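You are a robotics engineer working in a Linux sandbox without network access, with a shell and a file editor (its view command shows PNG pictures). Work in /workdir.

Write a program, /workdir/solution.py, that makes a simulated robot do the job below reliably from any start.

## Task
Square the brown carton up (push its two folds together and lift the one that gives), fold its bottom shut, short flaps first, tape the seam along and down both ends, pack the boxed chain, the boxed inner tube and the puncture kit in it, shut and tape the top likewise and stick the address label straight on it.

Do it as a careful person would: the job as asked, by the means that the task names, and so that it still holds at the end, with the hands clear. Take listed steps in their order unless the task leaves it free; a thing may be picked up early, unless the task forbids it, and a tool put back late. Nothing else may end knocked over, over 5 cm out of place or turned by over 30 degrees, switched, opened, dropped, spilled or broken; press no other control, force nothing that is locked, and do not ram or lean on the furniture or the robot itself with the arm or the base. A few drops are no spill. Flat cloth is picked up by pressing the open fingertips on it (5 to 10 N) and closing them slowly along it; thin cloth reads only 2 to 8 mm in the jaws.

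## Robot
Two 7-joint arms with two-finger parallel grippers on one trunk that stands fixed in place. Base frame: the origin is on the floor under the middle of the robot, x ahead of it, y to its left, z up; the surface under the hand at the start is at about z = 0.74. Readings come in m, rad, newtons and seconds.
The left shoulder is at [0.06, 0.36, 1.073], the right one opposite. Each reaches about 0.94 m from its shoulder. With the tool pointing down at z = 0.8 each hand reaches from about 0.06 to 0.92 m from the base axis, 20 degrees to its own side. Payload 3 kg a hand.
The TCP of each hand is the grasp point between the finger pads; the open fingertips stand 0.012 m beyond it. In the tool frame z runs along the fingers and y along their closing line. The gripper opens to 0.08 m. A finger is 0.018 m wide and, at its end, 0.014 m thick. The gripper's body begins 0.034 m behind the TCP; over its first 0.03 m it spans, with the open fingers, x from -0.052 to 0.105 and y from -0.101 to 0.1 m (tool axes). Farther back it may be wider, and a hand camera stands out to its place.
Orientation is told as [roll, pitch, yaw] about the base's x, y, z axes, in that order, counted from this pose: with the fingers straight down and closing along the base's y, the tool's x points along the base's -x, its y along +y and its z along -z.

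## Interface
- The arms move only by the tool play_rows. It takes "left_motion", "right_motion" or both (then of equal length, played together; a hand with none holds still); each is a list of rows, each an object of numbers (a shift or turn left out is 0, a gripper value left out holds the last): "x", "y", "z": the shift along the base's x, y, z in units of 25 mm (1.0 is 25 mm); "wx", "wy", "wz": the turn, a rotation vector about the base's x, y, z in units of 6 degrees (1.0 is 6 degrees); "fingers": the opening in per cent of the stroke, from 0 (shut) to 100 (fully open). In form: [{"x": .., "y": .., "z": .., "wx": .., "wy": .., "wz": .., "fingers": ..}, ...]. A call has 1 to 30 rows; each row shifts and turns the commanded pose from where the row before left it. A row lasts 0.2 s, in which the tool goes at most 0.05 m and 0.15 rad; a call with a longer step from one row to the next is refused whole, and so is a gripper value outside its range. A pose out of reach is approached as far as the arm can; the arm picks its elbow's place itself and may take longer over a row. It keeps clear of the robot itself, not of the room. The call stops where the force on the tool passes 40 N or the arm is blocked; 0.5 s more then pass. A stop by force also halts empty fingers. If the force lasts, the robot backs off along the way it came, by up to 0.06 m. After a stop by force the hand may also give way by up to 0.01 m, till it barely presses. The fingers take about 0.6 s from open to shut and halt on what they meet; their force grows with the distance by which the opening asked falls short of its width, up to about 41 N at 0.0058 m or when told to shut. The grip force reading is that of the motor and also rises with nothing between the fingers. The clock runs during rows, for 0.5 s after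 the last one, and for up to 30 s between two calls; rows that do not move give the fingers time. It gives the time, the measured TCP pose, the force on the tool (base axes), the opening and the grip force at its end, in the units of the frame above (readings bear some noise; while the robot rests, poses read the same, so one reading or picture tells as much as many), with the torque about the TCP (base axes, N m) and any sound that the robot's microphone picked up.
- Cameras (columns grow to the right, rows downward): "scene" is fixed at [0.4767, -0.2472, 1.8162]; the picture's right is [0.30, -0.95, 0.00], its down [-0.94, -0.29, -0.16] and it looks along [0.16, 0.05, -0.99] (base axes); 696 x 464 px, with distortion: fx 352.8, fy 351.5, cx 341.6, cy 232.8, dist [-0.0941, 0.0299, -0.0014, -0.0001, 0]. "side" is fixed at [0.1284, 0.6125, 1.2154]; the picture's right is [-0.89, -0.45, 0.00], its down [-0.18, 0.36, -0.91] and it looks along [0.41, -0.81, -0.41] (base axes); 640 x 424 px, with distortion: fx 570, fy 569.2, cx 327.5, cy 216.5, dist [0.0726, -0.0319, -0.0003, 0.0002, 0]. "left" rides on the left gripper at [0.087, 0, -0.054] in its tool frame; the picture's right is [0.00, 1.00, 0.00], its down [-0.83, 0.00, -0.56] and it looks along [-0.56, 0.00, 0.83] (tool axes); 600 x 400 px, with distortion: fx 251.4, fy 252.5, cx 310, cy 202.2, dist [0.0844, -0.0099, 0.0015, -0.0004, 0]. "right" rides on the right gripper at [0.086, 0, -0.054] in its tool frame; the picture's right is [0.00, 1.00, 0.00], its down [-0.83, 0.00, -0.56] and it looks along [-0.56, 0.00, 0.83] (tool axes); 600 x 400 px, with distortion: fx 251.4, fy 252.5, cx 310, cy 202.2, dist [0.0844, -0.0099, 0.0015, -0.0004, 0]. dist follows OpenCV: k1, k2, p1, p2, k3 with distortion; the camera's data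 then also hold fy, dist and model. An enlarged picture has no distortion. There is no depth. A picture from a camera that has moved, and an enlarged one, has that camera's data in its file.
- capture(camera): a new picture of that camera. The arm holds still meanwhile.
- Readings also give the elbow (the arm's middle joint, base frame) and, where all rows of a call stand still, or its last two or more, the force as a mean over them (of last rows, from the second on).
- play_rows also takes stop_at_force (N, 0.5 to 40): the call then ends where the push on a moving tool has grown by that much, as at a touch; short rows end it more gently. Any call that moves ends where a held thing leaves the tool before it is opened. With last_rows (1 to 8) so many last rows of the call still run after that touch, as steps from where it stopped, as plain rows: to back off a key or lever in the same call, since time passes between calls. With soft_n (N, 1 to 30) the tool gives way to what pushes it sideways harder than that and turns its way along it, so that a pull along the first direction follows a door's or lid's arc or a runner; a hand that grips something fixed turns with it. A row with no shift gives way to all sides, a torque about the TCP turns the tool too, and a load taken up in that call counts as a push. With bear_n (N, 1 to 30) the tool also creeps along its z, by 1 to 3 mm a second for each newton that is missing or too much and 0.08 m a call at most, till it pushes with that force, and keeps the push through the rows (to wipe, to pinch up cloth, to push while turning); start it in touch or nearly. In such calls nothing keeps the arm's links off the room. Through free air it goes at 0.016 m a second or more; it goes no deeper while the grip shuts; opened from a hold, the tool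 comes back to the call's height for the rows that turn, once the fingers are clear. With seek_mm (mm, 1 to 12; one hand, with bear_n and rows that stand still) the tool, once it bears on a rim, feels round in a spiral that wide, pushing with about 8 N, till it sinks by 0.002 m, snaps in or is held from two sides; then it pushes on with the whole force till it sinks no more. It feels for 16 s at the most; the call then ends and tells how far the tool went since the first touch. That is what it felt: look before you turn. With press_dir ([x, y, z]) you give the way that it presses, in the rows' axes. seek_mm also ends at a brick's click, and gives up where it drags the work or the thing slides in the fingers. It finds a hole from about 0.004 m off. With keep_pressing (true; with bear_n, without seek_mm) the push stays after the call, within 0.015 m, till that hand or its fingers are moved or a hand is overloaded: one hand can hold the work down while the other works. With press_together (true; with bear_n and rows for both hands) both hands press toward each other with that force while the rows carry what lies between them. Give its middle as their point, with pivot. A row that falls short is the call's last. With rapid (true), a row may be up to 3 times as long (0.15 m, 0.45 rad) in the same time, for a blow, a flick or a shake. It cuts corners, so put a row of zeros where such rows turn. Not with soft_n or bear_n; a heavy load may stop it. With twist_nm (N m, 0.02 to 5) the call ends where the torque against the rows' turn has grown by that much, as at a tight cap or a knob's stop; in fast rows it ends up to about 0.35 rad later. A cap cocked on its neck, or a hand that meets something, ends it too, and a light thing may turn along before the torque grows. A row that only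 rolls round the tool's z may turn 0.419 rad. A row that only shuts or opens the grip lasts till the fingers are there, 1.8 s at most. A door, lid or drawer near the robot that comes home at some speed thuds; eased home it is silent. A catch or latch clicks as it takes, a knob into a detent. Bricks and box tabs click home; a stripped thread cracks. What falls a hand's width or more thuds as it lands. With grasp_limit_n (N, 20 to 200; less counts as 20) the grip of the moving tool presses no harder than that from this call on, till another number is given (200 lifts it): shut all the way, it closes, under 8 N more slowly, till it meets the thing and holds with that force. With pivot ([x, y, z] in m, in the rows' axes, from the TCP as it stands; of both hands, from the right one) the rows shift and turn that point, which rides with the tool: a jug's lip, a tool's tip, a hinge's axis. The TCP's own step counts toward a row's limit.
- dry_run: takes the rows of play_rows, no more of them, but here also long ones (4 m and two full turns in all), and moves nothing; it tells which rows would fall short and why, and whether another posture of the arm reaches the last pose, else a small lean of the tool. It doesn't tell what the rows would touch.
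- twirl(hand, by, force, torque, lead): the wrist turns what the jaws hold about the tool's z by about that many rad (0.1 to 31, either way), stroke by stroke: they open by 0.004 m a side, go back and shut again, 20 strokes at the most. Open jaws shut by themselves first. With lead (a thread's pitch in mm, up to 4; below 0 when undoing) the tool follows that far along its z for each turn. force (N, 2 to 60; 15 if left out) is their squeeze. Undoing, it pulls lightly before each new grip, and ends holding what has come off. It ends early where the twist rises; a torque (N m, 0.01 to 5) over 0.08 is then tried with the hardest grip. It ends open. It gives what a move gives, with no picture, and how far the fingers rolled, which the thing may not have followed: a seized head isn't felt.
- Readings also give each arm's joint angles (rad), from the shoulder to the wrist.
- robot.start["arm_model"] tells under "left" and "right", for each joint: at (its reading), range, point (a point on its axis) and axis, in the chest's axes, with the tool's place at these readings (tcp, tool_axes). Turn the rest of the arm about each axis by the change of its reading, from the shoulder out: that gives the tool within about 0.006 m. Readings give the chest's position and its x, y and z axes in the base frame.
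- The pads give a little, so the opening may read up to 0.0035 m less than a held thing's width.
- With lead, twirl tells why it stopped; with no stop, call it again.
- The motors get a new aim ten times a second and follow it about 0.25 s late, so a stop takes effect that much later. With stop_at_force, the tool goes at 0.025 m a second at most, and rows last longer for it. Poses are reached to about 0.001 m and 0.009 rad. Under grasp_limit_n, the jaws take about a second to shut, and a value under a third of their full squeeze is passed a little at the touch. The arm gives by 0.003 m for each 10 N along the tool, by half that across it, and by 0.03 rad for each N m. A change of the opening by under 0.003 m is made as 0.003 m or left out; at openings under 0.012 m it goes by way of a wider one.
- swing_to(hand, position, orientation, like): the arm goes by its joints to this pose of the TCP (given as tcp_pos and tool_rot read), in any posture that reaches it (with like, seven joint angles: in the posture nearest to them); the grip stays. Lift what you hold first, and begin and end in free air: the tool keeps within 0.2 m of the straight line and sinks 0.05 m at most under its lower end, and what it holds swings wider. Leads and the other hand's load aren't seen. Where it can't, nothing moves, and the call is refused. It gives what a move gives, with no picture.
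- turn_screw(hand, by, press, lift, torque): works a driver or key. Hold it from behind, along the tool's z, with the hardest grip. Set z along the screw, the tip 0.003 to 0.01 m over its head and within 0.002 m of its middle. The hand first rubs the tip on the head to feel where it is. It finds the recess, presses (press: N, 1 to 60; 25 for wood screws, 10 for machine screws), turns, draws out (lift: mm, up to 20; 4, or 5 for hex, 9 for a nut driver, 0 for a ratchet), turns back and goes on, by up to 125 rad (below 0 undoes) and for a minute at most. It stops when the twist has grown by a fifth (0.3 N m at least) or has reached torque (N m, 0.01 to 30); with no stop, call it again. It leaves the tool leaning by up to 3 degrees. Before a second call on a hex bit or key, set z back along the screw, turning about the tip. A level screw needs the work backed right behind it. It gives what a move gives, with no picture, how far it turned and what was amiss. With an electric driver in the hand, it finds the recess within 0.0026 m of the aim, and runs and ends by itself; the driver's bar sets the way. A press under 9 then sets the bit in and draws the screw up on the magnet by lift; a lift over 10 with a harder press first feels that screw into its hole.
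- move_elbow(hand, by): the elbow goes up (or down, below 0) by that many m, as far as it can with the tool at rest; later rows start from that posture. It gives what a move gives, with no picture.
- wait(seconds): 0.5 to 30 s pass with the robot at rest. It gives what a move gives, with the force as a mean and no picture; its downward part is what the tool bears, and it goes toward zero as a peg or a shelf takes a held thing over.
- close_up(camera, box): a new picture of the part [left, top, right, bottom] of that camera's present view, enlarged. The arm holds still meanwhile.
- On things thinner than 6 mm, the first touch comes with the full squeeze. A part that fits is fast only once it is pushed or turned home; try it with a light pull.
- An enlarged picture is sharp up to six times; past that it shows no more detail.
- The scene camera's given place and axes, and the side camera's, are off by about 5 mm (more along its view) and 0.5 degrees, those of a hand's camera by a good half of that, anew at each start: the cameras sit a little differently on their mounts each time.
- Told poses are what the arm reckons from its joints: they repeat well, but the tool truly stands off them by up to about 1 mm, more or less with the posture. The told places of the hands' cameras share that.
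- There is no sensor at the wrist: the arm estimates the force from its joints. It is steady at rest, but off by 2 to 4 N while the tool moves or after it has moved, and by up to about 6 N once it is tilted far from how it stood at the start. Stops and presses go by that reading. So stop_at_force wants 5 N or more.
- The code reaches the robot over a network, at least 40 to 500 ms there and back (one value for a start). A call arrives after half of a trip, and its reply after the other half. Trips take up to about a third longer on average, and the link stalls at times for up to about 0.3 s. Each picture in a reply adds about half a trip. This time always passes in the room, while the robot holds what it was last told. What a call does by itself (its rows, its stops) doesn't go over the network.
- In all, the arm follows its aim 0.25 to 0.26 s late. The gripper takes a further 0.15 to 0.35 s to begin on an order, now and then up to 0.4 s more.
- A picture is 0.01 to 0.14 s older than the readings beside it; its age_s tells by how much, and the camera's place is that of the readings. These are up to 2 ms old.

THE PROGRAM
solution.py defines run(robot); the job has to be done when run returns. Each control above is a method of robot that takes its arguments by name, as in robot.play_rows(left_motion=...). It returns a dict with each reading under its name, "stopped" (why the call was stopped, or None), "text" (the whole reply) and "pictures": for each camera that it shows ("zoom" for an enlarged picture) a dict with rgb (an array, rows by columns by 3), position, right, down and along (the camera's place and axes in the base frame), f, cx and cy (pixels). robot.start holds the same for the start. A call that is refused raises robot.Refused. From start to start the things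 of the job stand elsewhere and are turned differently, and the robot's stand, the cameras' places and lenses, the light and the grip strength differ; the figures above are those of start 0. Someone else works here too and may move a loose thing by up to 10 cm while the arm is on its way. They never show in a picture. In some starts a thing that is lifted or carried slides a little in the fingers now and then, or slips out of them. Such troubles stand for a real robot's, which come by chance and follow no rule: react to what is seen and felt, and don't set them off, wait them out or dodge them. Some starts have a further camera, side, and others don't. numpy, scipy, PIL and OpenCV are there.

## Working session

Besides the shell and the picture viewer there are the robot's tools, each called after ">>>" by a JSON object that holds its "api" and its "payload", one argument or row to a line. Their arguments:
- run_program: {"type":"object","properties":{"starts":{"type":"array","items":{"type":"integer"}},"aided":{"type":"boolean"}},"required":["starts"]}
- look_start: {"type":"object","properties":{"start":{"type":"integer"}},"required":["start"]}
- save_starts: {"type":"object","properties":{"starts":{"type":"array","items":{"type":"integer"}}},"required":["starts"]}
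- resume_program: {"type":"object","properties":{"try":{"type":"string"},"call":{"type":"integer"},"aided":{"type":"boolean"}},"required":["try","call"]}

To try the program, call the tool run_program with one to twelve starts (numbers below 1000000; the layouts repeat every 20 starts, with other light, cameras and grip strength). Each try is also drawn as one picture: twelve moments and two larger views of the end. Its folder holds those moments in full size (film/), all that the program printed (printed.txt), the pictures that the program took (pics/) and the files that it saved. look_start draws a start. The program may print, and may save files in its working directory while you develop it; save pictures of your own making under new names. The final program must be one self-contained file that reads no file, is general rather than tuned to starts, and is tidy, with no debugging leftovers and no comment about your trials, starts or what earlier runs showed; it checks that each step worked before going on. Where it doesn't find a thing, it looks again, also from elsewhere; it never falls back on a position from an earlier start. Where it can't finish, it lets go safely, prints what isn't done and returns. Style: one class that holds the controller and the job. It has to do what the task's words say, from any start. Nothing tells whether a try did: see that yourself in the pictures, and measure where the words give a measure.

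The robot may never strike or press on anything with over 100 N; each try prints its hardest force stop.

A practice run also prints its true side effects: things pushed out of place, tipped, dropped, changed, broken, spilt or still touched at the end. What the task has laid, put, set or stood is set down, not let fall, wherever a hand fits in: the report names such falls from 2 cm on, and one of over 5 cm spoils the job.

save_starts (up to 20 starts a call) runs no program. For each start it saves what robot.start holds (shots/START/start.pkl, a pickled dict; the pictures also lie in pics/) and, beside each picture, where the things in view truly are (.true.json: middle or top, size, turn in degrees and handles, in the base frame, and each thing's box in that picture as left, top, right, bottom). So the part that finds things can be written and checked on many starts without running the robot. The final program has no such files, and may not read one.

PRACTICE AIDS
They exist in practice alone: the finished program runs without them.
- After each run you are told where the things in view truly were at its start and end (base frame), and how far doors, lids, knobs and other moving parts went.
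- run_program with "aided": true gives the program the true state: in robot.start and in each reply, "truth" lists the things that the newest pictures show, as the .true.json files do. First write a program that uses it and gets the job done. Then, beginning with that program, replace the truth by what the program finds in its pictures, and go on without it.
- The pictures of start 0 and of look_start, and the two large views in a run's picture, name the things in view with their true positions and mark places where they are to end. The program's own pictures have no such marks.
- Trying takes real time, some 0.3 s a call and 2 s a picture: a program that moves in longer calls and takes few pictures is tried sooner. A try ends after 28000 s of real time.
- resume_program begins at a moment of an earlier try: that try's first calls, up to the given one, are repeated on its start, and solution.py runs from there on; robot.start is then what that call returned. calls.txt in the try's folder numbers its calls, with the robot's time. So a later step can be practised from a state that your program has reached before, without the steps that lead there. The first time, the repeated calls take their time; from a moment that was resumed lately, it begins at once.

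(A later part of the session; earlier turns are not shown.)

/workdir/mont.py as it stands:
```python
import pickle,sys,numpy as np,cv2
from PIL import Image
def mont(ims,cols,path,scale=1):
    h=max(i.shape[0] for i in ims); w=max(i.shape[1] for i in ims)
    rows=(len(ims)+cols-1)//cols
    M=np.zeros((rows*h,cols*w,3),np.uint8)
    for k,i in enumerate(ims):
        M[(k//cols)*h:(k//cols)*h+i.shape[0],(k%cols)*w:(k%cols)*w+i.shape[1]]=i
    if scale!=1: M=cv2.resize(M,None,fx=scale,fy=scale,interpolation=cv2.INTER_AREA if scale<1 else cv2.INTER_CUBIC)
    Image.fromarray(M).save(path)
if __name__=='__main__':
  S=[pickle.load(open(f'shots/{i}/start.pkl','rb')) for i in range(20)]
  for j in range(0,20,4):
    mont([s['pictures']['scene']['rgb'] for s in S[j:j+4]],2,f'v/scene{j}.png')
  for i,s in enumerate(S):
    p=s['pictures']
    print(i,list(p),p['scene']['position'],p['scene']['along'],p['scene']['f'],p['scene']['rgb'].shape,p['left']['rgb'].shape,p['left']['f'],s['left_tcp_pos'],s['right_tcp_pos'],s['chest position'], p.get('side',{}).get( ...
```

View /workdir/v/scene0.png

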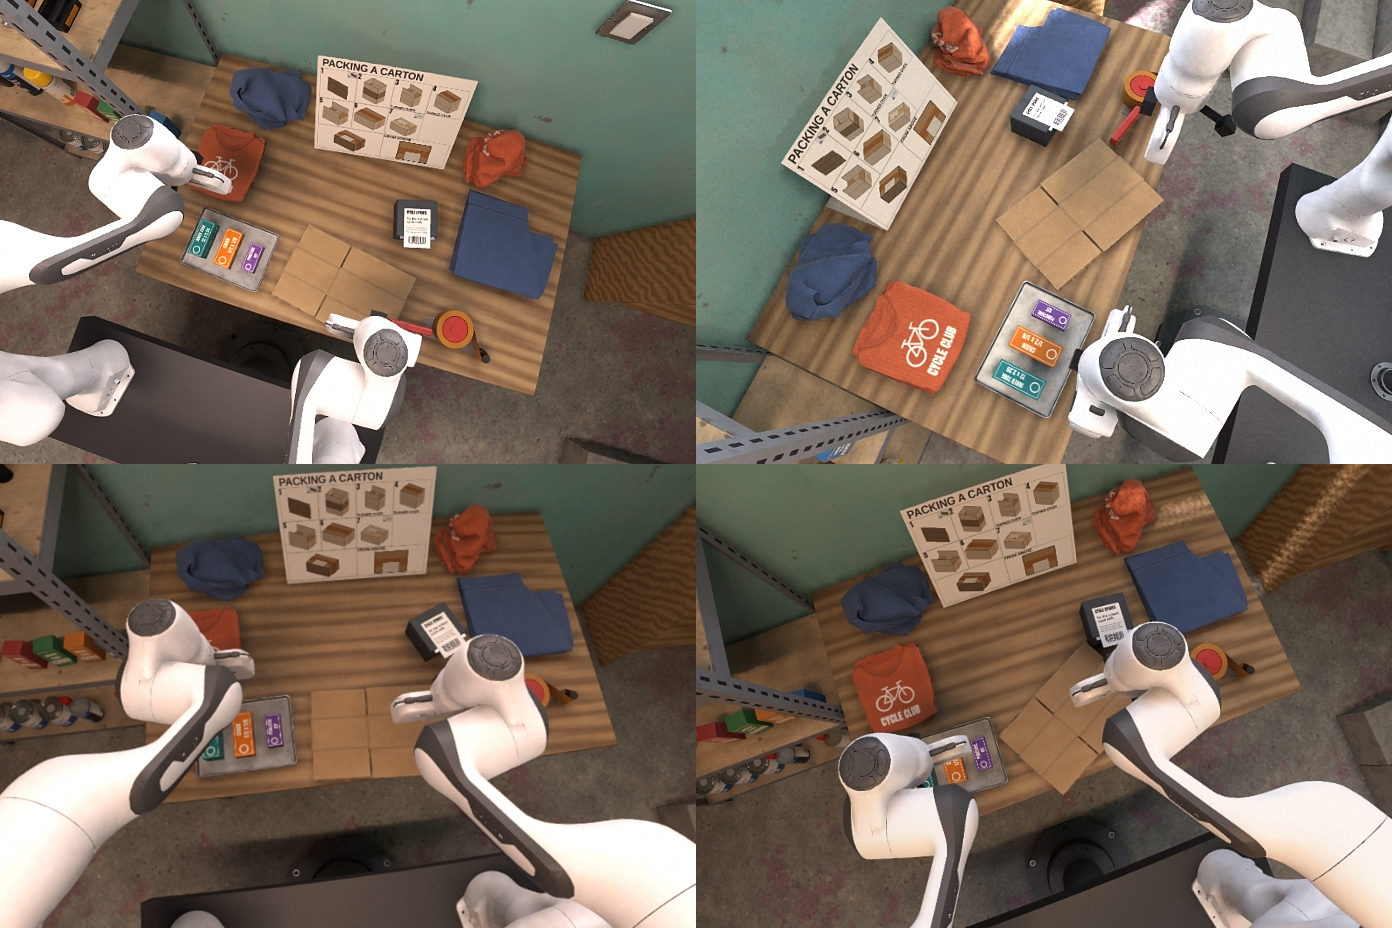

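View /workdir/v/scene8.png

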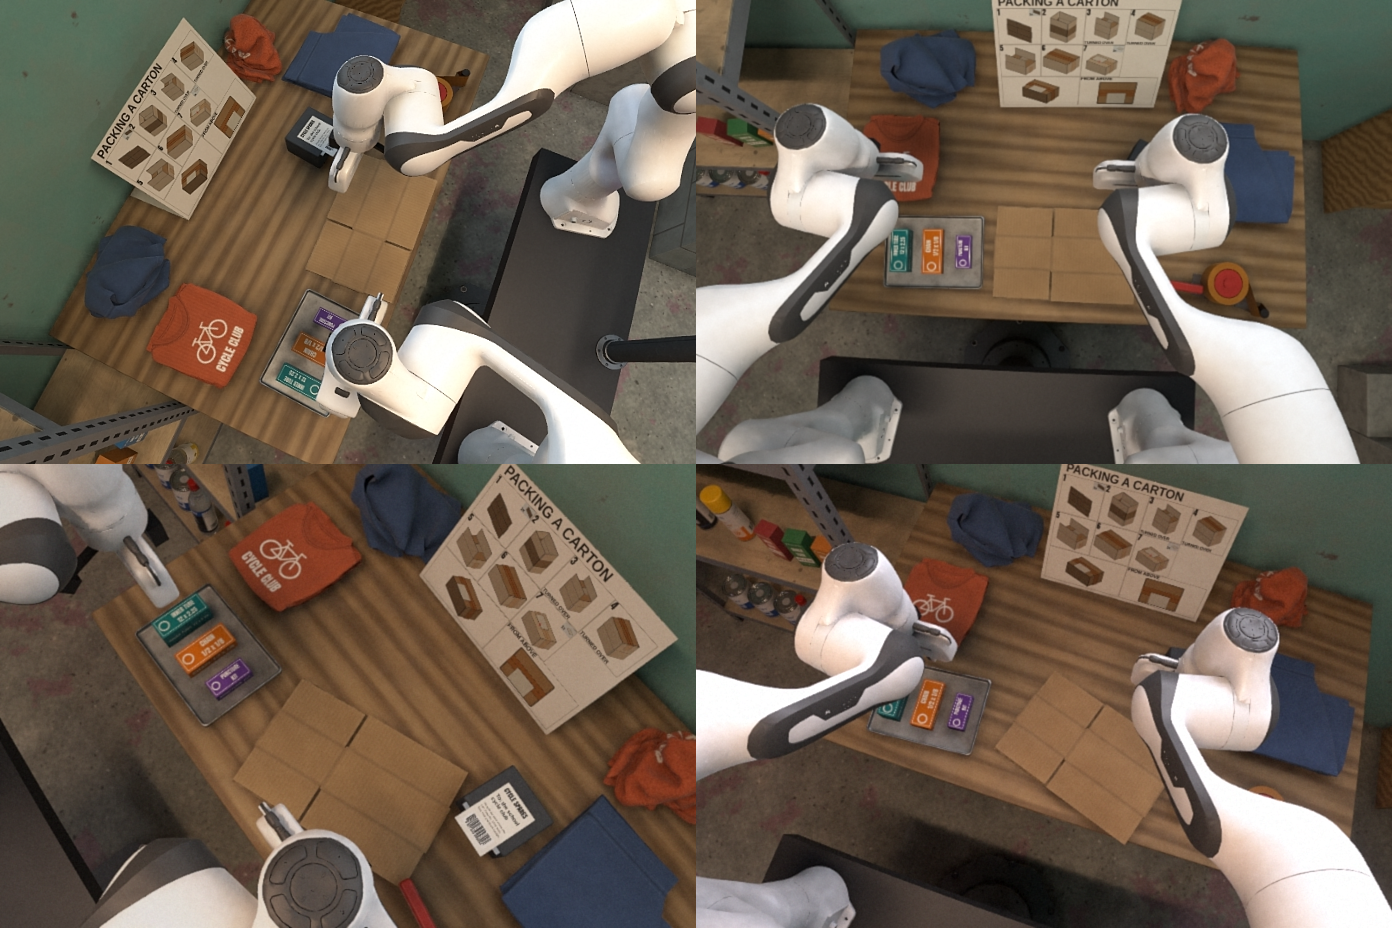

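```bash
cd /workdir; cat > solution.py <<'E'
import numpy as np, json
from PIL import Image
def run(robot):
    s=robot.start
    print(s.keys())
    for t in s['truth']: print(t)
    r=robot.close_up(camera='scene',box=[310,50,480,170])
    print(r['text'])
    r=robot.close_up(camera='scene',box=[380,290,500,370])
    r=robot.close_up(camera='scene',box=[375,190,465,255])
    r=robot.close_up(camera='right',box=[0,80,270,260])
    r=robot.close_up(camera='side',box=[230,130,350,210])
    r=robot.close_up(camera='side',box=[260,170,480,320])
    r=robot.play_rows(right_motion=[{'y':-2}]*4+[{}])
    print(r['text'])
    for t in r['truth']: print(t)
    r=robot.capture(camera='right')
    r=robot.capture(camera='scene')
    for t in r['truth']: print(t)
E
```

```text
(no output)
```

>>> {"api": "run_program", "payload": {
  "starts": [0],
  "aided": true
}}

```text
start 0: the program ran to its end; ended at 4 s after 9 calls; force stops 0; side effects: none; picture: runs/002_start0/film.png
truly, at the start (base frame, m): brown carton middle [0.511, -0.184, 0.742], turned -100.0 degrees; boxed chain middle [0.505, 0.109, 0.757], turned -4.0 degrees; brown carton inside top [0.472, -0.177, 0.819], turned -100.0 degrees; boxed inner tube middle [0.51, 0.189, 0.766], turned -4.0 degrees; puncture kit middle [0.499, 0.03, 0.756], turned -4.0 degrees; address label middle [0.719, -0.411, 0.815], turned -76.0 degrees; brown carton back bottom flap middle [0.402, -0.316, 0.751], turned to 0.0 degrees (shut 90.0, open 0.0); brown carton right bottom flap middle [0.399, -0.352, 0.744], turned to -0.0 degrees (shut 90.0, open 0.0); brown carton back wall middle [0.484, -0.331, 0.751], turned to 178.0 degrees (shut 90.0, open 0.0); folded orange t-shirt middle [0.76,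 0.207, 0.771], turned -89.0 degrees; brown carton back top flap middle [0.567, -0.346, 0.751], turned to 0.0 degrees (shut 90.0, open 0.0); folded orange t-shirt middle [0.768, 0.212, 0.75], turned -91.0 degrees; order tray middle [0.505, 0.109, 0.747], turned -94.0 degrees; brown carton front bottom flap middle [0.429, -0.169, 0.742], turned to 0.0 degrees (shut 90.0, open 0.0); brown carton left bottom flap middle [0.439, -0.135, 0.749], turned to 0.0 degrees (shut 90.0, open 0.0); brown carton left wall middle [0.517, -0.149, 0.749], turned to 2.0 degrees (shut 90.0, open 0.0)
truly, at the end (base frame, m): brown carton middle [0.511, -0.184, 0.742], turned -100.0 degrees; boxed chain middle [0.505, 0.109, 0.757], turned -4.0 degrees; brown carton inside top [0.472, -0.177, 0.819], turned -100.0 degrees; boxed inner tube middle [0.51, 0.189, 0.766], turned -4.0 degrees; puncture kit middle [0.499, 0.03, 0.756], turned -4.0 degrees; address label middle [0.719, -0.411, 0.815], turned -76.0 degrees; red tape gun middle [0.461, -0.561, 0.769], turned -88.0 degrees; folded orange t-shirt middle [0.76, 0.207, 0.771], turned -89.0 degrees; folded orange t-shirt middle [0.768, 0.212, 0.75], turned -91.0 degrees; order tray middle [0.505, 0.109, 0.747], turned -94.0 degrees; brown carton right wall middle [0.478, -0.366, 0.744], turned to 2.0 degrees (shut 90.0, open 0.0); brown carton right bottom flap middle [0.399, -0.352, 0.744], turned to -0.0 degrees (shut 90.0, open 0.0); brown carton back wall middle [0.484, -0.331, 0.751], turned to 178.0 degrees (shut 90.0, open 0.0); brown carton right top flap middle [0.556, -0.38, 0.744], turned to -0.0 degrees (shut 90.0, open 0.0); brown carton back bottom flap middle [0.402, -0.316, 0.751], turned to 0.0 degrees (shut 90.0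, open 0.0); brown carton back top flap middle [0.567, -0.346, 0.751], turned to 0.0 degrees (shut 90.0, open 0.0)
truly, parts that move: brown carton back bottom flap turns from 90 (shut) to 0 (open) degrees: 0 at the start, 0 to 0 on the way, 0 at the end; brown carton right bottom flap turns from 90 (shut) to 0 (open) degrees: -0 at the start, -0 to -0 on the way, -0 at the end; brown carton back wall turns from 90 (shut) to 0 (open) degrees: 178 at the start, 178 to 178 on the way, 178 at the end; brown carton back top flap turns from 90 (shut) to 0 (open) degrees: 0 at the start, 0 to 0 on the way, 0 at the end; brown carton front bottom flap turns from 90 (shut) to 0 (open) degrees: 0 at the start, 0 to 0 on the way, 0 at the end; brown carton left bottom flap turns from 90 (shut) to 0 (open) degrees: 0 at the start, 0 to 0 on the way, 0 at the end; brown carton left wall turns from 90 (shut) to 0 (open) degrees: 2 at the start, 2 to 2 on the way, 2 at the end; brown carton left top flap turns from 90 (shut) to 0 (open) degrees: 0 at the start, 0 to 0 on the way, 0 at the end
w': -4.0, 'tilt': 0, 'foot_top_z': [0.744, 0.77]}
{'name': 'brown carton inside', 'top': [0.472, -0.177, 0.819], 'size': [0.208, 0.138], 'yaw': -100.0}
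{'name': 'boxed inner tube', 'centre': [0.51, 0.189, 0.766], 'size': [0.11, 0.045, 0.045], 'yaw': -4.0, 'tilt': 0, 'foot_top_z': [0.744, 0.789]}
{'name': 'puncture kit', 'centre': [0.499, 0.03, 0.756], 'size': [0.085, 0.04, 0.024], 'yaw': -4.0, 'tilt': 0, 'foot_top_z': [0.744, 0.768]}
{'name': 'address label', 'centre': [0.719, -0.411, 0.815], 'size': [0.076, 0.114, 0.0], 'yaw': -76.0, 'tilt': 0, 'foot_top_z': [0.814, 0.816]}
{'name': 'red tape gun', 'centre': [0.461, -0.561, 0.769], 'size': [0.307, 0.125, 0.058], 'yaw': -88.0, 'tilt': 0, 'foot_top_z': [0.74, 0.798], 'handles': [[0.44, -0.468, 0.769]]}
{'name': 'folded orange t-shirt', 'centre': [0.76, 0.207, 0.771], 'size': [0.215, 0.244, 0.021], 'yaw': -89.0, 'tilt': 0, 'foot_top_z': [0.761, 0.781]}
{'name': 'folded orange t-shirt', 'centre': [0.768, 0.212, 0.75], 'size': [0.215, 0.244, 0.021], 'yaw': -91.0, 'tilt': 0, 'foot_top_z': [0.738, 0.762]}
{'name': 'order tray', 'centre': [0.505, 0.109, 0.747], 'size': [0.26, 0.19, 0.014], 'yaw': -94.0, 'tilt': 0, 'foot_top_z': [0.74, 0.754]}
{'name': 'brown carton right wall', 'centre': [0.478, -0.366, 0.744], 'moves': 'turns', 'axis': [-0.98, 0.18, 0.0], 'pivot': [0.491, -0.292, 0.743], 'now': 2.0, 'shut_open': [90.0, 0.0]}
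{'name': 'brown carton right bottom flap', 'centre': [0.399, -0.352, 0.744], 'handles': [[0.374, -0.323, 0.743]], 'moves': 'turns', 'axis': [0.18, 0.98, -0.03], 'pivot': [0.437, -0.358, 0.744], 'now': -0.0, 'shut_open': [90.0, 0.0]}
{'name': 'brown carton back wall', 'centre': [0.484, -0.331, 0.751], 'moves': 'turns', 'axis': [-0.98, 0.18, 0.0], 'pivot': [0.464, -0.44, 0.748], 'now': 178.0, 'shut_open': [90.0, 0.0]}
{'name': 'brown carton right top flap', 'centre': [0.556, -0.38, 0.744], 'handles': [[0.586, -0.386, 0.744]], 'moves': 'turns', 'axis': [-0.18, -0.98, 0.03], 'pivot': [0.519, -0.373, 0.744], 'now': -0.0, 'shut_open': [90.0, 0.0]}
{'name': 'brown carton back bottom flap', 'centre': [0.402, -0.316, 0.751], 'handles': [[0.366, -0.346, 0.75]], 'moves': 'turns', 'axis': [-0.18, -0.98, -0.01], 'pivot': [0.439, -0.323, 0.751], 'now': 0.0, 'shut_open': [90.0, 0.0]}
{'name': 'brown carton back top flap', 'centre': [0.567, -0.346, 0.751], 'handles': [[0.596, -0.352, 0.751]], 'moves': 'turns', 'axis': [0.18, 0.98, 0.01], 'pivot': [0.529, -0.34, 0.751], 'now': 0.0, 'shut_open': [90.0, 0.0]}
```

```bash
cd /workdir; ls -R runs/002_start0; cat runs/002_start0/calls.txt; head -c 5000 runs/002_start0/printed.txt
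```

```text
runs/002_start0:
calls.txt
film
film.png
pics
printed.txt
solution.py

runs/002_start0/film:
00_0s.png
01_0s.png
02_0s.png
03_4s.png
04_4s.png
05_4s.png
06_4s.png
07_4s.png
08_4s.png
09_4s.png
10_4s.png
11_4s.png

runs/002_start0/pics:
000_left.json
000_left.png
000_right.json
000_right.png
000_scene.json
000_scene.png
000_side.json
000_side.png
001_zoom.json
001_zoom.png
002_zoom.json
002_zoom.png
003_zoom.json
003_zoom.png
004_zoom.json
004_zoom.png
005_zoom.json
005_zoom.png
006_zoom.json
006_zoom.png
008_right.json
008_right.png
009_scene.json
009_scene.png
1 0.2 s close_up
2 0.5 s close_up
3 0.8 s close_up
4 1.2 s close_up
5 1.6 s close_up
6 1.9 s close_up
7 3.7 s play_rows
8 4.0 s capture
9 4.3 s capture
dict_keys(['stopped', 'text', 'time', 'left_tcp_pos', 'left_tool_rot', 'left_force', 'left_torque', 'left_finger_gap', 'left_gripper_force', 'left_joint angles', 'left_elbow', 'right_tcp_pos', 'right_tool_rot', 'right_force', 'right_torque', 'right_finger_gap', 'right_gripper_force', 'right_joint angles', 'right_elbow', 'chest position', 'chest axes', 'truth', 'pictures', 'arm_model'])
{'name': 'brown carton', 'centre': [0.511, -0.184, 0.742], 'size': [0.22, 0.091, 0.004], 'yaw': -100.0, 'tilt': 0, 'foot_top_z': [0.74, 0.745]}
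{'name': 'boxed chain', 'centre': [0.505, 0.109, 0.757], 'size': [0.115, 0.052, 0.026], 'yaw': -4.0, 'tilt': 0, 'foot_top_z': [0.744, 0.77]}
{'name': 'brown carton inside', 'top': [0.472, -0.177, 0.819], 'size': [0.208, 0.138], 'yaw': -100.0}
{'name': 'boxed inner tube', 'centre': [0.51, 0.189, 0.766], 'size': [0.11, 0.045, 0.045], 'yaw': -4.0, 'tilt': 0, 'foot_top_z': [0.744, 0.789]}
{'name': 'puncture kit', 'centre': [0.499, 0.03, 0.756], 'size': [0.085, 0.04, 0.024], 'yaw': -4.0, 'tilt': 0, 'foot_top_z': [0.744, 0.768]}
{'name': 'address label', 'centre': [0.719, -0.411, 0.815], 'size': [0.076, 0.114, 0.0], 'yaw': -76.0, 'tilt': 0, 'foot_top_z': [0.814, 0.816]}
{'name': 'brown carton back bottom flap', 'centre': [0.402, -0.316, 0.751], 'handles': [[0.366, -0.346, 0.75]], 'moves': 'turns', 'axis': [-0.18, -0.98, -0.01], 'pivot': [0.439, -0.323, 0.751], 'now': 0.0, 'shut_open': [90.0, 0.0]}
{'name': 'brown carton right bottom flap', 'centre': [0.399, -0.352, 0.744], 'handles': [[0.374, -0.323, 0.743]], 'moves': 'turns', 'axis': [0.18, 0.98, -0.03], 'pivot': [0.437, -0.358, 0.744], 'now': -0.0, 'shut_open': [90.0, 0.0]}
{'name': 'brown carton back wall', 'centre': [0.484, -0.331, 0.751], 'moves': 'turns', 'axis': [-0.98, 0.18, 0.0], 'pivot': [0.464, -0.44, 0.748], 'now': 178.0, 'shut_open': [90.0, 0.0]}
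{'name': 'folded orange t-shirt', 'centre': [0.76, 0.207, 0.771], 'size': [0.215, 0.244, 0.021], 'yaw': -89.0, 'tilt': 0, 'foot_top_z': [0.761, 0.781]}
{'name': 'brown carton back top flap', 'centre': [0.567, -0.346, 0.751], 'handles': [[0.596, -0.352, 0.751]], 'moves': 'turns', 'axis': [0.18, 0.98, 0.01], 'pivot': [0.529, -0.34, 0.751], 'now': 0.0, 'shut_open': [90.0, 0.0]}
{'name': 'folded orange t-shirt', 'centre': [0.768, 0.212, 0.75], 'size': [0.215, 0.244, 0.021], 'yaw': -91.0, 'tilt': 0, 'foot_top_z': [0.738, 0.762]}
{'name': 'order tray', 'centre': [0.505, 0.109, 0.747], 'size': [0.26, 0.19, 0.014], 'yaw': -94.0, 'tilt': 0, 'foot_top_z': [0.74, 0.754]}
{'name': 'brown carton front bottom flap', 'centre': [0.429, -0.169, 0.742], 'handles': [[0.406, -0.128, 0.742]], 'moves': 'turns', 'axis': [0.18, 0.98, 0.01], 'pivot': [0.466, -0.176, 0.742], 'now': 0.0, 'shut_open': [90.0, 0.0]}
{'name': 'brown carton left bottom flap', 'centre': [0.439, -0.135, 0.749], 'handles': [[0.405, -0.153, 0.75]], 'moves': 'turns', 'axis': [-0.18, -0.98, 0.03], 'pivot': [0.476, -0.142, 0.749], 'now': 0.0, 'shut_open': [90.0, 0.0]}
{'name': 'brown carton left wall', 'centre': [0.517, -0.149, 0.749], 'moves': 'turns', 'axis': [-0.98, 0.18, 0.0], 'pivot': [0.504, -0.223, 0.749], 'now': 2.0, 'shut_open': [90.0, 0.0]}
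3.63 times; it has an f, cx and cy of its own
time: 3.7
left_tcp_pos: [0.6306, 0.1604, 0.996]
left_tool_rot: [0.0, 0.0, 0.001]
left_force: [0.1, -0.4, -0.5]
left_torque: [0.09, -0.06, -0.04]
left_finger_gap: 0.0801
left_gripper_force: 0.1
left_joint angles: [0.264, 0.244, 0.077, 1.95, -0.023, 0.949, 0.354]
left_elbow: [0.2089, 0.3133, 1.3601]
right_tcp_pos: [0.4125, -0.5446, 0.9834]
right_tool_rot: [0.002, 0.0, 0.0]
right_force: [-1.3, 0.3, 1.9]
right_torque: [-0.22, -0.24, 0.01]
right_finger_gap: 0.0801
right_gripper_force: 0.1
right_joint angles: [-0.253, -0.333, -0.236, 2.667, -0.105, 0.805, -0.405]
right_elbow: [0.0281, -0.372, 1.3979]
right joints allow a turn about the tool's z of: [2.618, -3.84]
chest position: [-0.0001, -0.0001, 1.0729]
chest axes: [[1.0, -0.0001, 0.0001], [0.0001, 1.0, 0.0], [-0.0001, 0.0, 1.0]]
{'name': 'brown carton', 'centre': [0.511, -0.184, 0.742], 'size': [0.22, 0.091, 0.004], 'yaw': -100.0, 'tilt': 0, 'foot_top_z': [0.74, 0.745]}
{'name': 'boxed chain', 'centre': [0.505, 0.109, 0.757], 'size': [0.115, 0.052, 0.026], 'yaw': -4.0, 'tilt': 0, 'foot_top_z': [0.744, 0.77]}
{'name': 'brown carton inside', 'top': [0.472, -0.177, 0.819], 'size': [0.208, 0.138], 'yaw': -100.0}
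{'name': 'boxed inner tube', 'centre': [0.51, 0.189, 0.766], 'size': [0.11, 0.045, 0.045], 'yaw': -4.0, 'tilt': 0, 'foot_top_z': [0.744, 0.789]}
{'name': 'puncture kit', 'centre': [0.499, 0.03, 0.756], 'size': [0.085, 0.04, 0.024], 'yaw': -4.0, 'tilt': 0, 'foot_top_z': [0.744, 0.768]}
{'name': 'address label', 'centre': [0.719, -0.411, 0.815], 'size': [0.076, 0.114, 0.0], 'yaw': -76.0, 'tilt': 0, 'foot_top_z': [0.814, 0.816]}
{'name': 'red tape gun', 'centre': [0.461, -0.561, 0.769], 'size': [0.307, 0.125, 0.058], 'yaw': -88.0, 'tilt': 0, 'foot_top_z': [0.74, 0.798], 'handles': [[0.44, -0.468, 0.76
```

View /workdir/runs/002_start0/film.png

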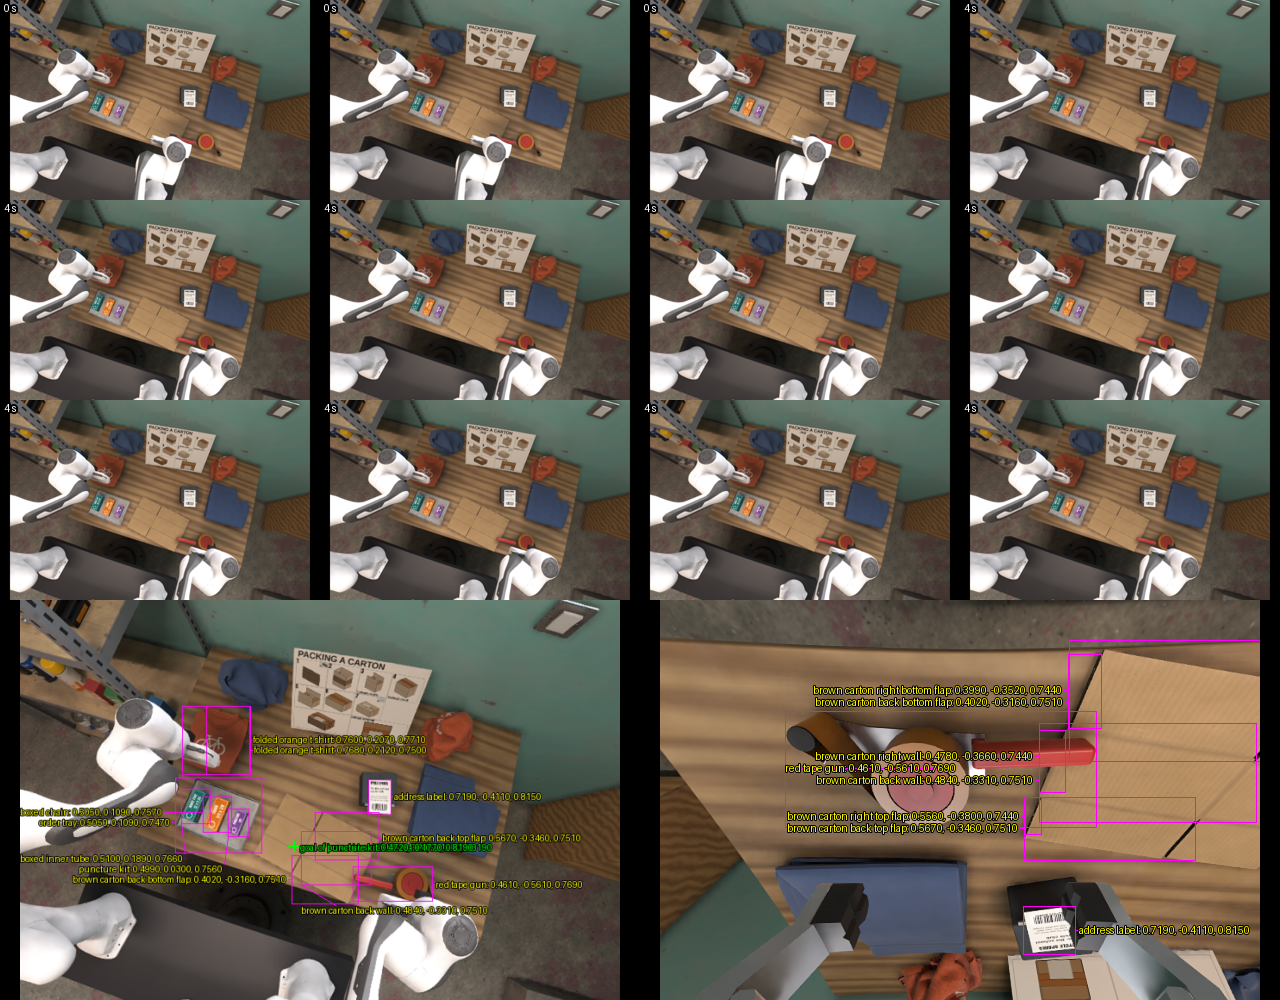

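View /workdir/runs/002_start0/pics/001_zoom.png

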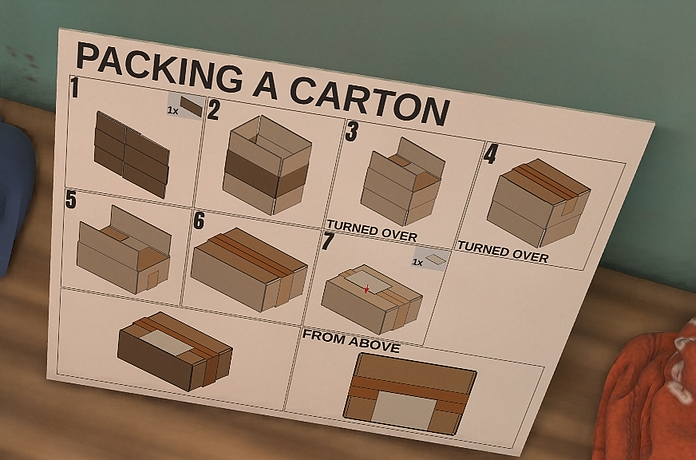

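```bash
cd /workdir; cat > m.py <<'E'
import sys,numpy as np
from PIL import Image
from mont import mont
# usage: m.py out cols scale files...
out,cols,scale=sys.argv[1],int(sys.argv[2]),float(sys.argv[3])
mont([np.array(Image.open(f).convert('RGB')) for f in sys.argv[4:]],cols,out,scale)
E
python3 m.py v/a.png 2 1 runs/002_start0/pics/00[2-6]_zoom.png runs/002_start0/pics/008_right.png; cat runs/002_start0/pics/001_zoom.json
```

```text
{"position": [0.4767, -0.2472, 1.8162], "right": [0.2989, -0.9543, 0.0], "down": [-0.9413, -0.2949, -0.1644], "along": [0.1569, 0.0492, -0.9864], "f": 1279.9, "cx": 146.2, "cy": 689.0, "age_s": 0.044}
```

View /workdir/v/a.png

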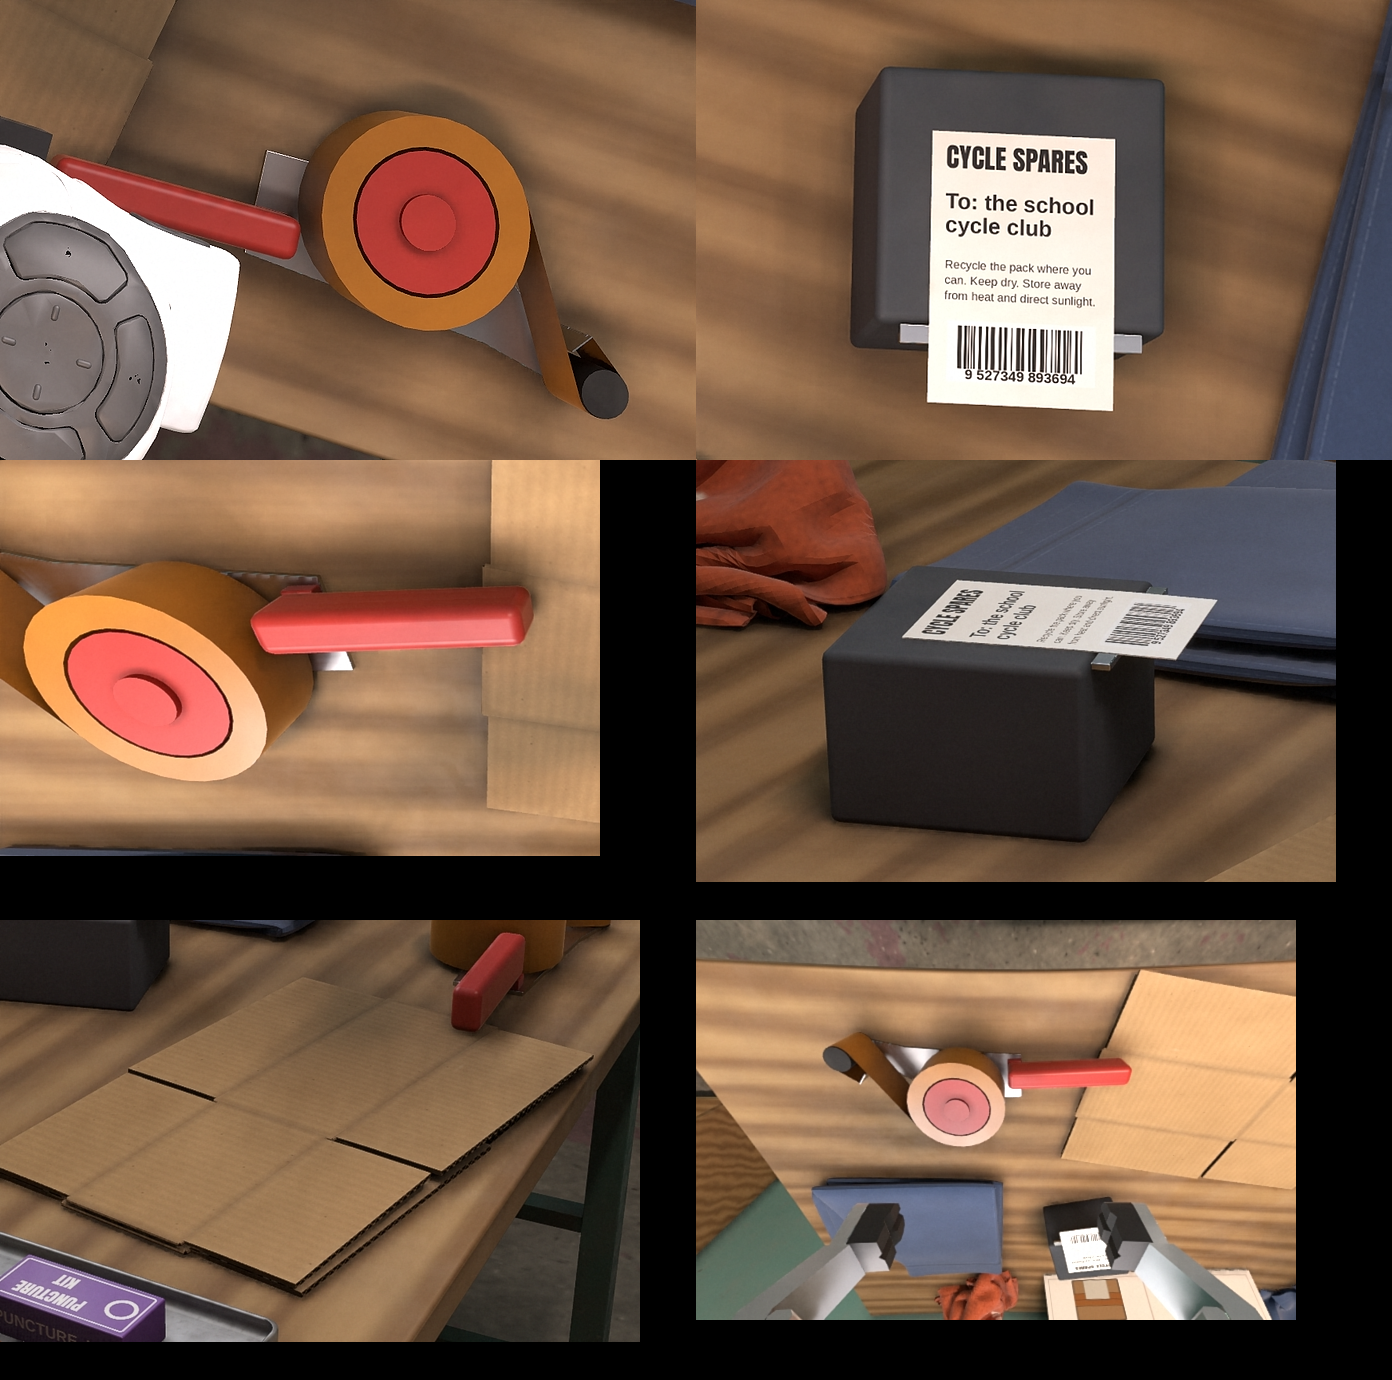

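```bash
cd /workdir; python3 -c "
import sys,pkgutil
print([m.name for m in pkgutil.iter_modules() if 'site-packages' in str(m.module_finder)])
import cv2,scipy,numpy; print(cv2.__version__,scipy.__version__,numpy.__version__)"
cat > lib.py <<'E'
import numpy as np, json, math
from scipy.spatial.transform import Rotation as Rot, Slerp
R0=np.diag([-1.,1,-1])
A=lambda *a: np.array(a,float)
rad=math.radians
def rot(axis,deg):
    axis=np.asarray(axis,float); return Rot.from_rotvec(axis/np.linalg.norm(axis)*rad(deg)).as_matrix()
X,Y,Z=np.eye(3)
def unit(v): v=np.asarray(v,float); return v/np.linalg.norm(v)
def frame(z,x):
    z=unit(z); x=np.asarray(x,float); x=unit(x-z*(x@z)); return np.column_stack([x,np.cross(z,x),z])
def down(yaw=0): return rot(Z,yaw)@R0
class Bot:
    def __init__(s,robot):
        s.r=robot; s.last=dict(robot.start); s.truth={}; s.note(robot.start)
        s.cmd={h:s.pose(h) for h in('left','right')}
    def note(s,r):
        s.last.update(r)
        for t in r.get('truth',[]) or []: s.truth[t['name']]=t
        return r
    def pose(s,h):
        return np.array(s.last[h+'_tcp_pos'],float),Rot.from_euler('xyz',s.last[h+'_tool_rot']).as_matrix()@R0
    def rows(s,h,wps,v,w,n=None):
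        pass
    def go(s,left=None,right=None,v=0.03,w=0.12,quiet=False,base='meas',**kw):
        """left/right: list of (p,R,fingers) waypoints (None keeps)"""
        W={h:(x if isinstance(x,list) else [x]) for h,x in(('left',left),('right',right)) if x is not None}
        n=max(len(x) for x in W.values())
        cur={h:(s.pose(h) if base=='meas' else s.cmd[h]) for h in W}
        rows={h:[] for h in W}
        for i in range(n):
            seg={};k=1
            for h in W:
                wp=W[h][i] if i<len(W[h]) else (None,None)
                p=cur[h][0] if wp[0] is None else np.asarray(wp[0],float); R=cur[h][1] if len(wp)<2 or wp[1] is None else wp[1]
                f=wp[2] if len(wp)>2 else None
                d=p-cur[h][0]; rv=Rot.from_matrix(R@cur[h][1].T).as_rotvec()
                k=max(k,math.ceil(np.linalg.norm(d)/v-1e-6),math.ceil(np.linalg.norm(rv)/w-1e-6))
                seg[h]=(d,rv,f); cur[h]=(p,R)
            for h,(d,rv,f) in seg.items():
                for j in range(k):
                    r=dict(zip(('x','y','z'),map(float,d/k/0.025)))|dict(zip(('wx','wy','wz'),map(float,np.degrees(rv)/k/6)))
                    if f is not None: r['fingers']=float(f)
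                    rows[h].append(r)
        N=len(next(iter(rows.values())))
        for i in range(0,N,30):
            r=s.note(s.r.play_rows(**{h+'_motion':x[i:i+30] for h,x in rows.items()},**kw))
            if r['stopped']:
                print('STOP',r['stopped']); break
        for h in W:
            s.cmd[h]=cur[h]
            p,R=s.pose(h); e=p-cur[h][0]; a=np.degrees(Rot.from_matrix(R@cur[h][1].T).magnitude())
            if not quiet or np.linalg.norm(e)>0.004 or a>2: print(f"t{r['time']:.0f} {h[0]} p{np.round(p,4)} err{np.round(e*1000,1)} {a:.1f}d F{r[h+'_force']} gap{r[h+'_finger_gap']} q{np.round(r[h+'_joint angles'],2)}")
        return r
    def grip(s,h,f,n=4,**kw):
        return s.note(s.r.play_rows(**{h+'_motion':[{'fingers':f}]*n},**kw))
    def swing(s,h,p,R,like=None):
        o=Rot.from_matrix(R@R0.T).as_euler('xyz')
        kw={} if like is None else {'like':[float(x) for x in like]}
        r=s.note(s.r.swing_to(hand=h,position=[float(x) for x in p],orientation=[float(x) for x in o],**kw))
        s.cmd[h]=s.pose(h)
        print(f"t{r['time']:.0f} swing {h[0]} p{r[h+'_tcp_pos']} q{np.round(r[h+'_joint angles'],2)} {r['stopped']}")
        return r
    def cap(s,c): return s.note(s.r.capture(camera=c))['pictures'][c]
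    def zoom(s,c,box): return s.note(s.r.close_up(camera=c,box=[int(b) for b in box]))['pictures']['zoom']
    def zoom_at(s,c,P,size):
        cam=s.robot_cam(c); d=np.asarray(P)-cam['position']; z=d@cam['along']
        u=cam['cx']+cam['f']*(d@cam['right'])/z; v=cam['cy']+cam['f']*(d@cam['down'])/z; w=cam['f']*size/z/2
        H,W_=cam['rgb'].shape[:2]; w=min(w,W_/2-1); hh=w*H/W_
        u=np.clip(u,w,W_-w); v=np.clip(v,hh,H-hh)
        return s.zoom(c,[u-w,v-hh,u+w,v+hh])
    def robot_cam(s,c):
        if c in ('scene','side'): return FIXED[c]
        p,R=s.pose(c)
        return dict(position=p+R@A(.087,0,-.054),right=R@Y,down=R@A(-.83,0,-.56),along=R@A(-.56,0,.83),f=251.4,cx=310,cy=202,rgb=np.zeros((400,600)))
    def state(s,tag=''):
        T=s.last.get('truth') or []
        o=[]
        for t in T:
            n=t['name'].replace('brown carton','C')
            if 'now' in t: o.append(f"{n[2:].replace(' flap','').replace('bottom','B').replace('top','T').replace(' wall','W')}={t['now']:.0f}")
            elif n in('C','red tape gun'): o.append(f"{n}@{t['centre']} y{t['yaw']} t{t['tilt']}")
        print(tag,' '.join(sorted(o)))
FIXED={}
E
cat > mk.sh <<'E'
#!/bin/bash
# usage: mk.sh  (experiment on stdin)
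cd /workdir; cat > exp.py
python3 - <<'P'
import pickle,sys,os,numpy as np
lib=open('lib.py').read()
st=int(open('cur_start').read())
s=pickle.load(open(f'shots/{st}/start.pkl','rb'))['pictures']
fx=''
for c in('scene','side'):
    d=s[c]; fx+=f"FIXED['{c}']=dict(position=A{tuple(map(float,d['position']))},right=A{tuple(map(float,d['right']))},down=A{tuple(map(float,d['down']))},along=A{tuple(map(float,d['along']))},f={d['f']},cx={d['cx']},cy={d['cy']},rgb=np.zeros({d['rgb'].shape[:2]}))\n"
src=lib+fx+open('exp.py').read()
compile(src,'s','exec')
open('solution.py','w').write(src)
P
E
chmod +x mk.sh; echo 9 > cur_start
./mk.sh <<'E'
def run(robot):
    b=Bot(robot)
    b.go(right=(A(.45,-.25,1.15),down(0)),left=(A(.45,.35,1.05),down(0)))
    b.cap('scene')
    g=b.truth['red tape gun']; print(g)
    c=np.array(g['centre']); a=g['yaw']; u=A(math.cos(rad(a)),math.sin(rad(a)),0); v=np.cross(Z,u)
    b.zoom_at('scene',c,0.36)
    # camera straight above the roller, roll, handle
    def look(cam,along,xh,size=None,P=None):
        # tool frame from camera pose
        Rc=frame(along,xh)  # x: up in picture
        R=Rc@rot(Y,34.1)
        p=cam-R@A(.086,0,-.054)
        b.go(right=(p,R))
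        b.cap('right')
        if size: b.zoom_at('right',P,size)
    tip=c+u*0.125-v*0.03
    look(c+Z*0.25,-Z,-v,0.36,c)
    look(tip+Z*0.18,-Z,-v,0.12,tip)
    look(c-u*0.09-v*0.02+Z*0.18,-Z,-v,0.16,c-u*0.09-v*0.02)
    b.go(right=(b.pose('right')[0]+Z*0.1,))
    P=tip
    d=unit(v*1.0-Z*1.0); look(P-d*0.22,d,-v-Z,0.16,P)
    b.go(right=(b.pose('right')[0]+Z*0.1,))
    b.go(right=(P+Z*0.2,down(90)))
    d=unit(-u*1.0-Z*1.2); look(P-d*0.22,d,u-Z,0.16,P)
    b.go(right=(P+Z*0.2,down(90)))
    b.go(right=(P+Z*0.2,down(150)))
    d=unit(-v*1.0-u*0.5-Z*1.5); look(P-d*0.22,d,v+0.5*u-Z,0.16,P)
E
```

```text
['OpenGL', 'PIL', 'absl', 'etils', 'fsspec', 'glfw', 'importlib_resources', 'mujoco', 'numpy', 'scipy', 'typing_extensions', 'zipp']
4.12.0 1.16.1 2.3.5
```

>>> {"api": "run_program", "payload": {
  "starts": [9],
  "aided": true
}}

```text
start 9: the program crashed; ended at 3 s after 2 calls; force stops 0; side effects: none; picture: runs/003_start9/film.png
truly, at the start (base frame, m): brown carton middle [0.471, -0.064, 0.742], turned -90.0 degrees; boxed chain middle [0.463, 0.204, 0.757], turned 2.0 degrees; brown carton inside top [0.431, -0.064, 0.818], turned -90.0 degrees; boxed inner tube middle [0.461, 0.284, 0.766], turned 2.0 degrees; puncture kit middle [0.466, 0.124, 0.756], turned 2.0 degrees; address label middle [0.669, -0.331, 0.815], turned -116.0 degrees; folded orange t-shirt middle [0.71, 0.307, 0.771], turned -89.0 degrees; label feeder middle [0.693, -0.343, 0.777], turned -116.0 degrees; folded orange t-shirt middle [0.718, 0.312, 0.75], turned -91.0 degrees; brown carton back top flap middle [0.554, -0.214, 0.751], turned to 0.0 degrees (shut 90.0, open 0.0); brown carton right top flap middle [0.55, -0.249, 0.744], turned to -0.0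 degrees (shut 90.0, open 0.0); order tray middle [0.463, 0.204, 0.747], turned -88.0 degrees; brown carton back wall middle [0.47, -0.214, 0.751], turned to 178.0 degrees (shut 90.0, open 0.0); brown carton right wall middle [0.47, -0.249, 0.744], turned to 2.0 degrees (shut 90.0, open 0.0); brown carton back bottom flap middle [0.386, -0.213, 0.751], turned to 0.0 degrees (shut 90.0, open 0.0); brown carton right bottom flap middle [0.39, -0.248, 0.744], turned to -0.0 degrees (shut 90.0, open 0.0)
truly, at the end (base frame, m): brown carton middle [0.471, -0.064, 0.742], turned -90.0 degrees; boxed chain middle [0.463, 0.204, 0.757], turned 2.0 degrees; brown carton inside top [0.431, -0.064, 0.818], turned -90.0 degrees; boxed inner tube middle [0.461, 0.284, 0.766], turned 2.0 degrees; puncture kit middle [0.466, 0.124, 0.756], turned 2.0 degrees; address label middle [0.669, -0.331, 0.815], turned -116.0 degrees; order tray middle [0.463, 0.204, 0.747], turned -88.0 degrees; folded orange t-shirt middle [0.71, 0.307, 0.771], turned -89.0 degrees; brown carton back wall middle [0.47, -0.214, 0.751], turned to 178.0 degrees (shut 90.0, open 0.0); folded orange t-shirt middle [0.718, 0.312, 0.75], turned -91.0 degrees; brown carton back bottom flap middle [0.386, -0.213, 0.751], turned to 0.0 degrees (shut 90.0, open 0.0); brown carton right wall middle [0.47, -0.249, 0.744], turned to 2.0 degrees (shut 90.0, open 0.0); brown carton right bottom flap middle [0.39, -0.248, 0.744], turned to -0.0 degrees (shut 90.0, open 0.0); brown carton back top flap middle [0.554, -0.214, 0.751], turned to 0.0 degrees (shut 90.0, open 0.0); brown carton right top flap middle [0.55, -0.249, 0.744], turned to -0.0 degrees (shut 90.0, open 0.0)
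truly, parts that move: brown carton back top flap turns from 90 (shut) to 0 (open) degrees: 0 at the start, 0 to 0 on the way, 0 at the end; brown carton right top flap turns from 90 (shut) to 0 (open) degrees: -0 at the start, -0 to -0 on the way, -0 at the end; brown carton back wall turns from 90 (shut) to 0 (open) degrees: 178 at the start, 178 to 178 on the way, 178 at the end; brown carton right wall turns from 90 (shut) to 0 (open) degrees: 2 at the start, 2 to 2 on the way, 2 at the end; brown carton back bottom flap turns from 90 (shut) to 0 (open) degrees: 0 at the start, 0 to 0 on the way, 0 at the end; brown carton right bottom flap turns from 90 (shut) to 0 (open) degrees: -0 at the start, -0 to -0 on the way, -0 at the end
t3 l p[0.4506 0.3498 1.0501] err[ 0.6 -0.2  0.1] 0.0d F[-0.2, 0.7, 0.1] gap0.08 q[ 0.06 -0.46 -0.03  2.59 -0.02  1.    0.04]
t3 r p[ 0.4508 -0.2503  1.1496] err[ 0.8 -0.3 -0.4] 0.0d F[1.5, -0.5, -0.1] gap0.08 q[ 0.14 -0.48  0.11  2.35  0.05  1.27  0.22]
Traceback (most recent call last):
  File "solution.py", line 91, in run
    g=b.truth['red tape gun']; print(g)
      ~~~~~~~^^^^^^^^^^^^^^^^
KeyError: 'red tape gun'
```

```bash
cd /workdir; sed -i 's/b.go(right=(A(.45,-.25,1.15),down(0)),left=(A(.45,.35,1.05),down(0)))/b.go(right=(A(.40,-.5,1.0),down(0)),left=(A(.45,.35,1.05),down(0)))/; s/b.cap(.scene.)$/b.cap("right")/; s/    b.zoom_at(.scene.,c,0.36)//' exp.py; cp exp.py e.tmp; ./mk.sh < e.tmp
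```

```text
(no output)
```

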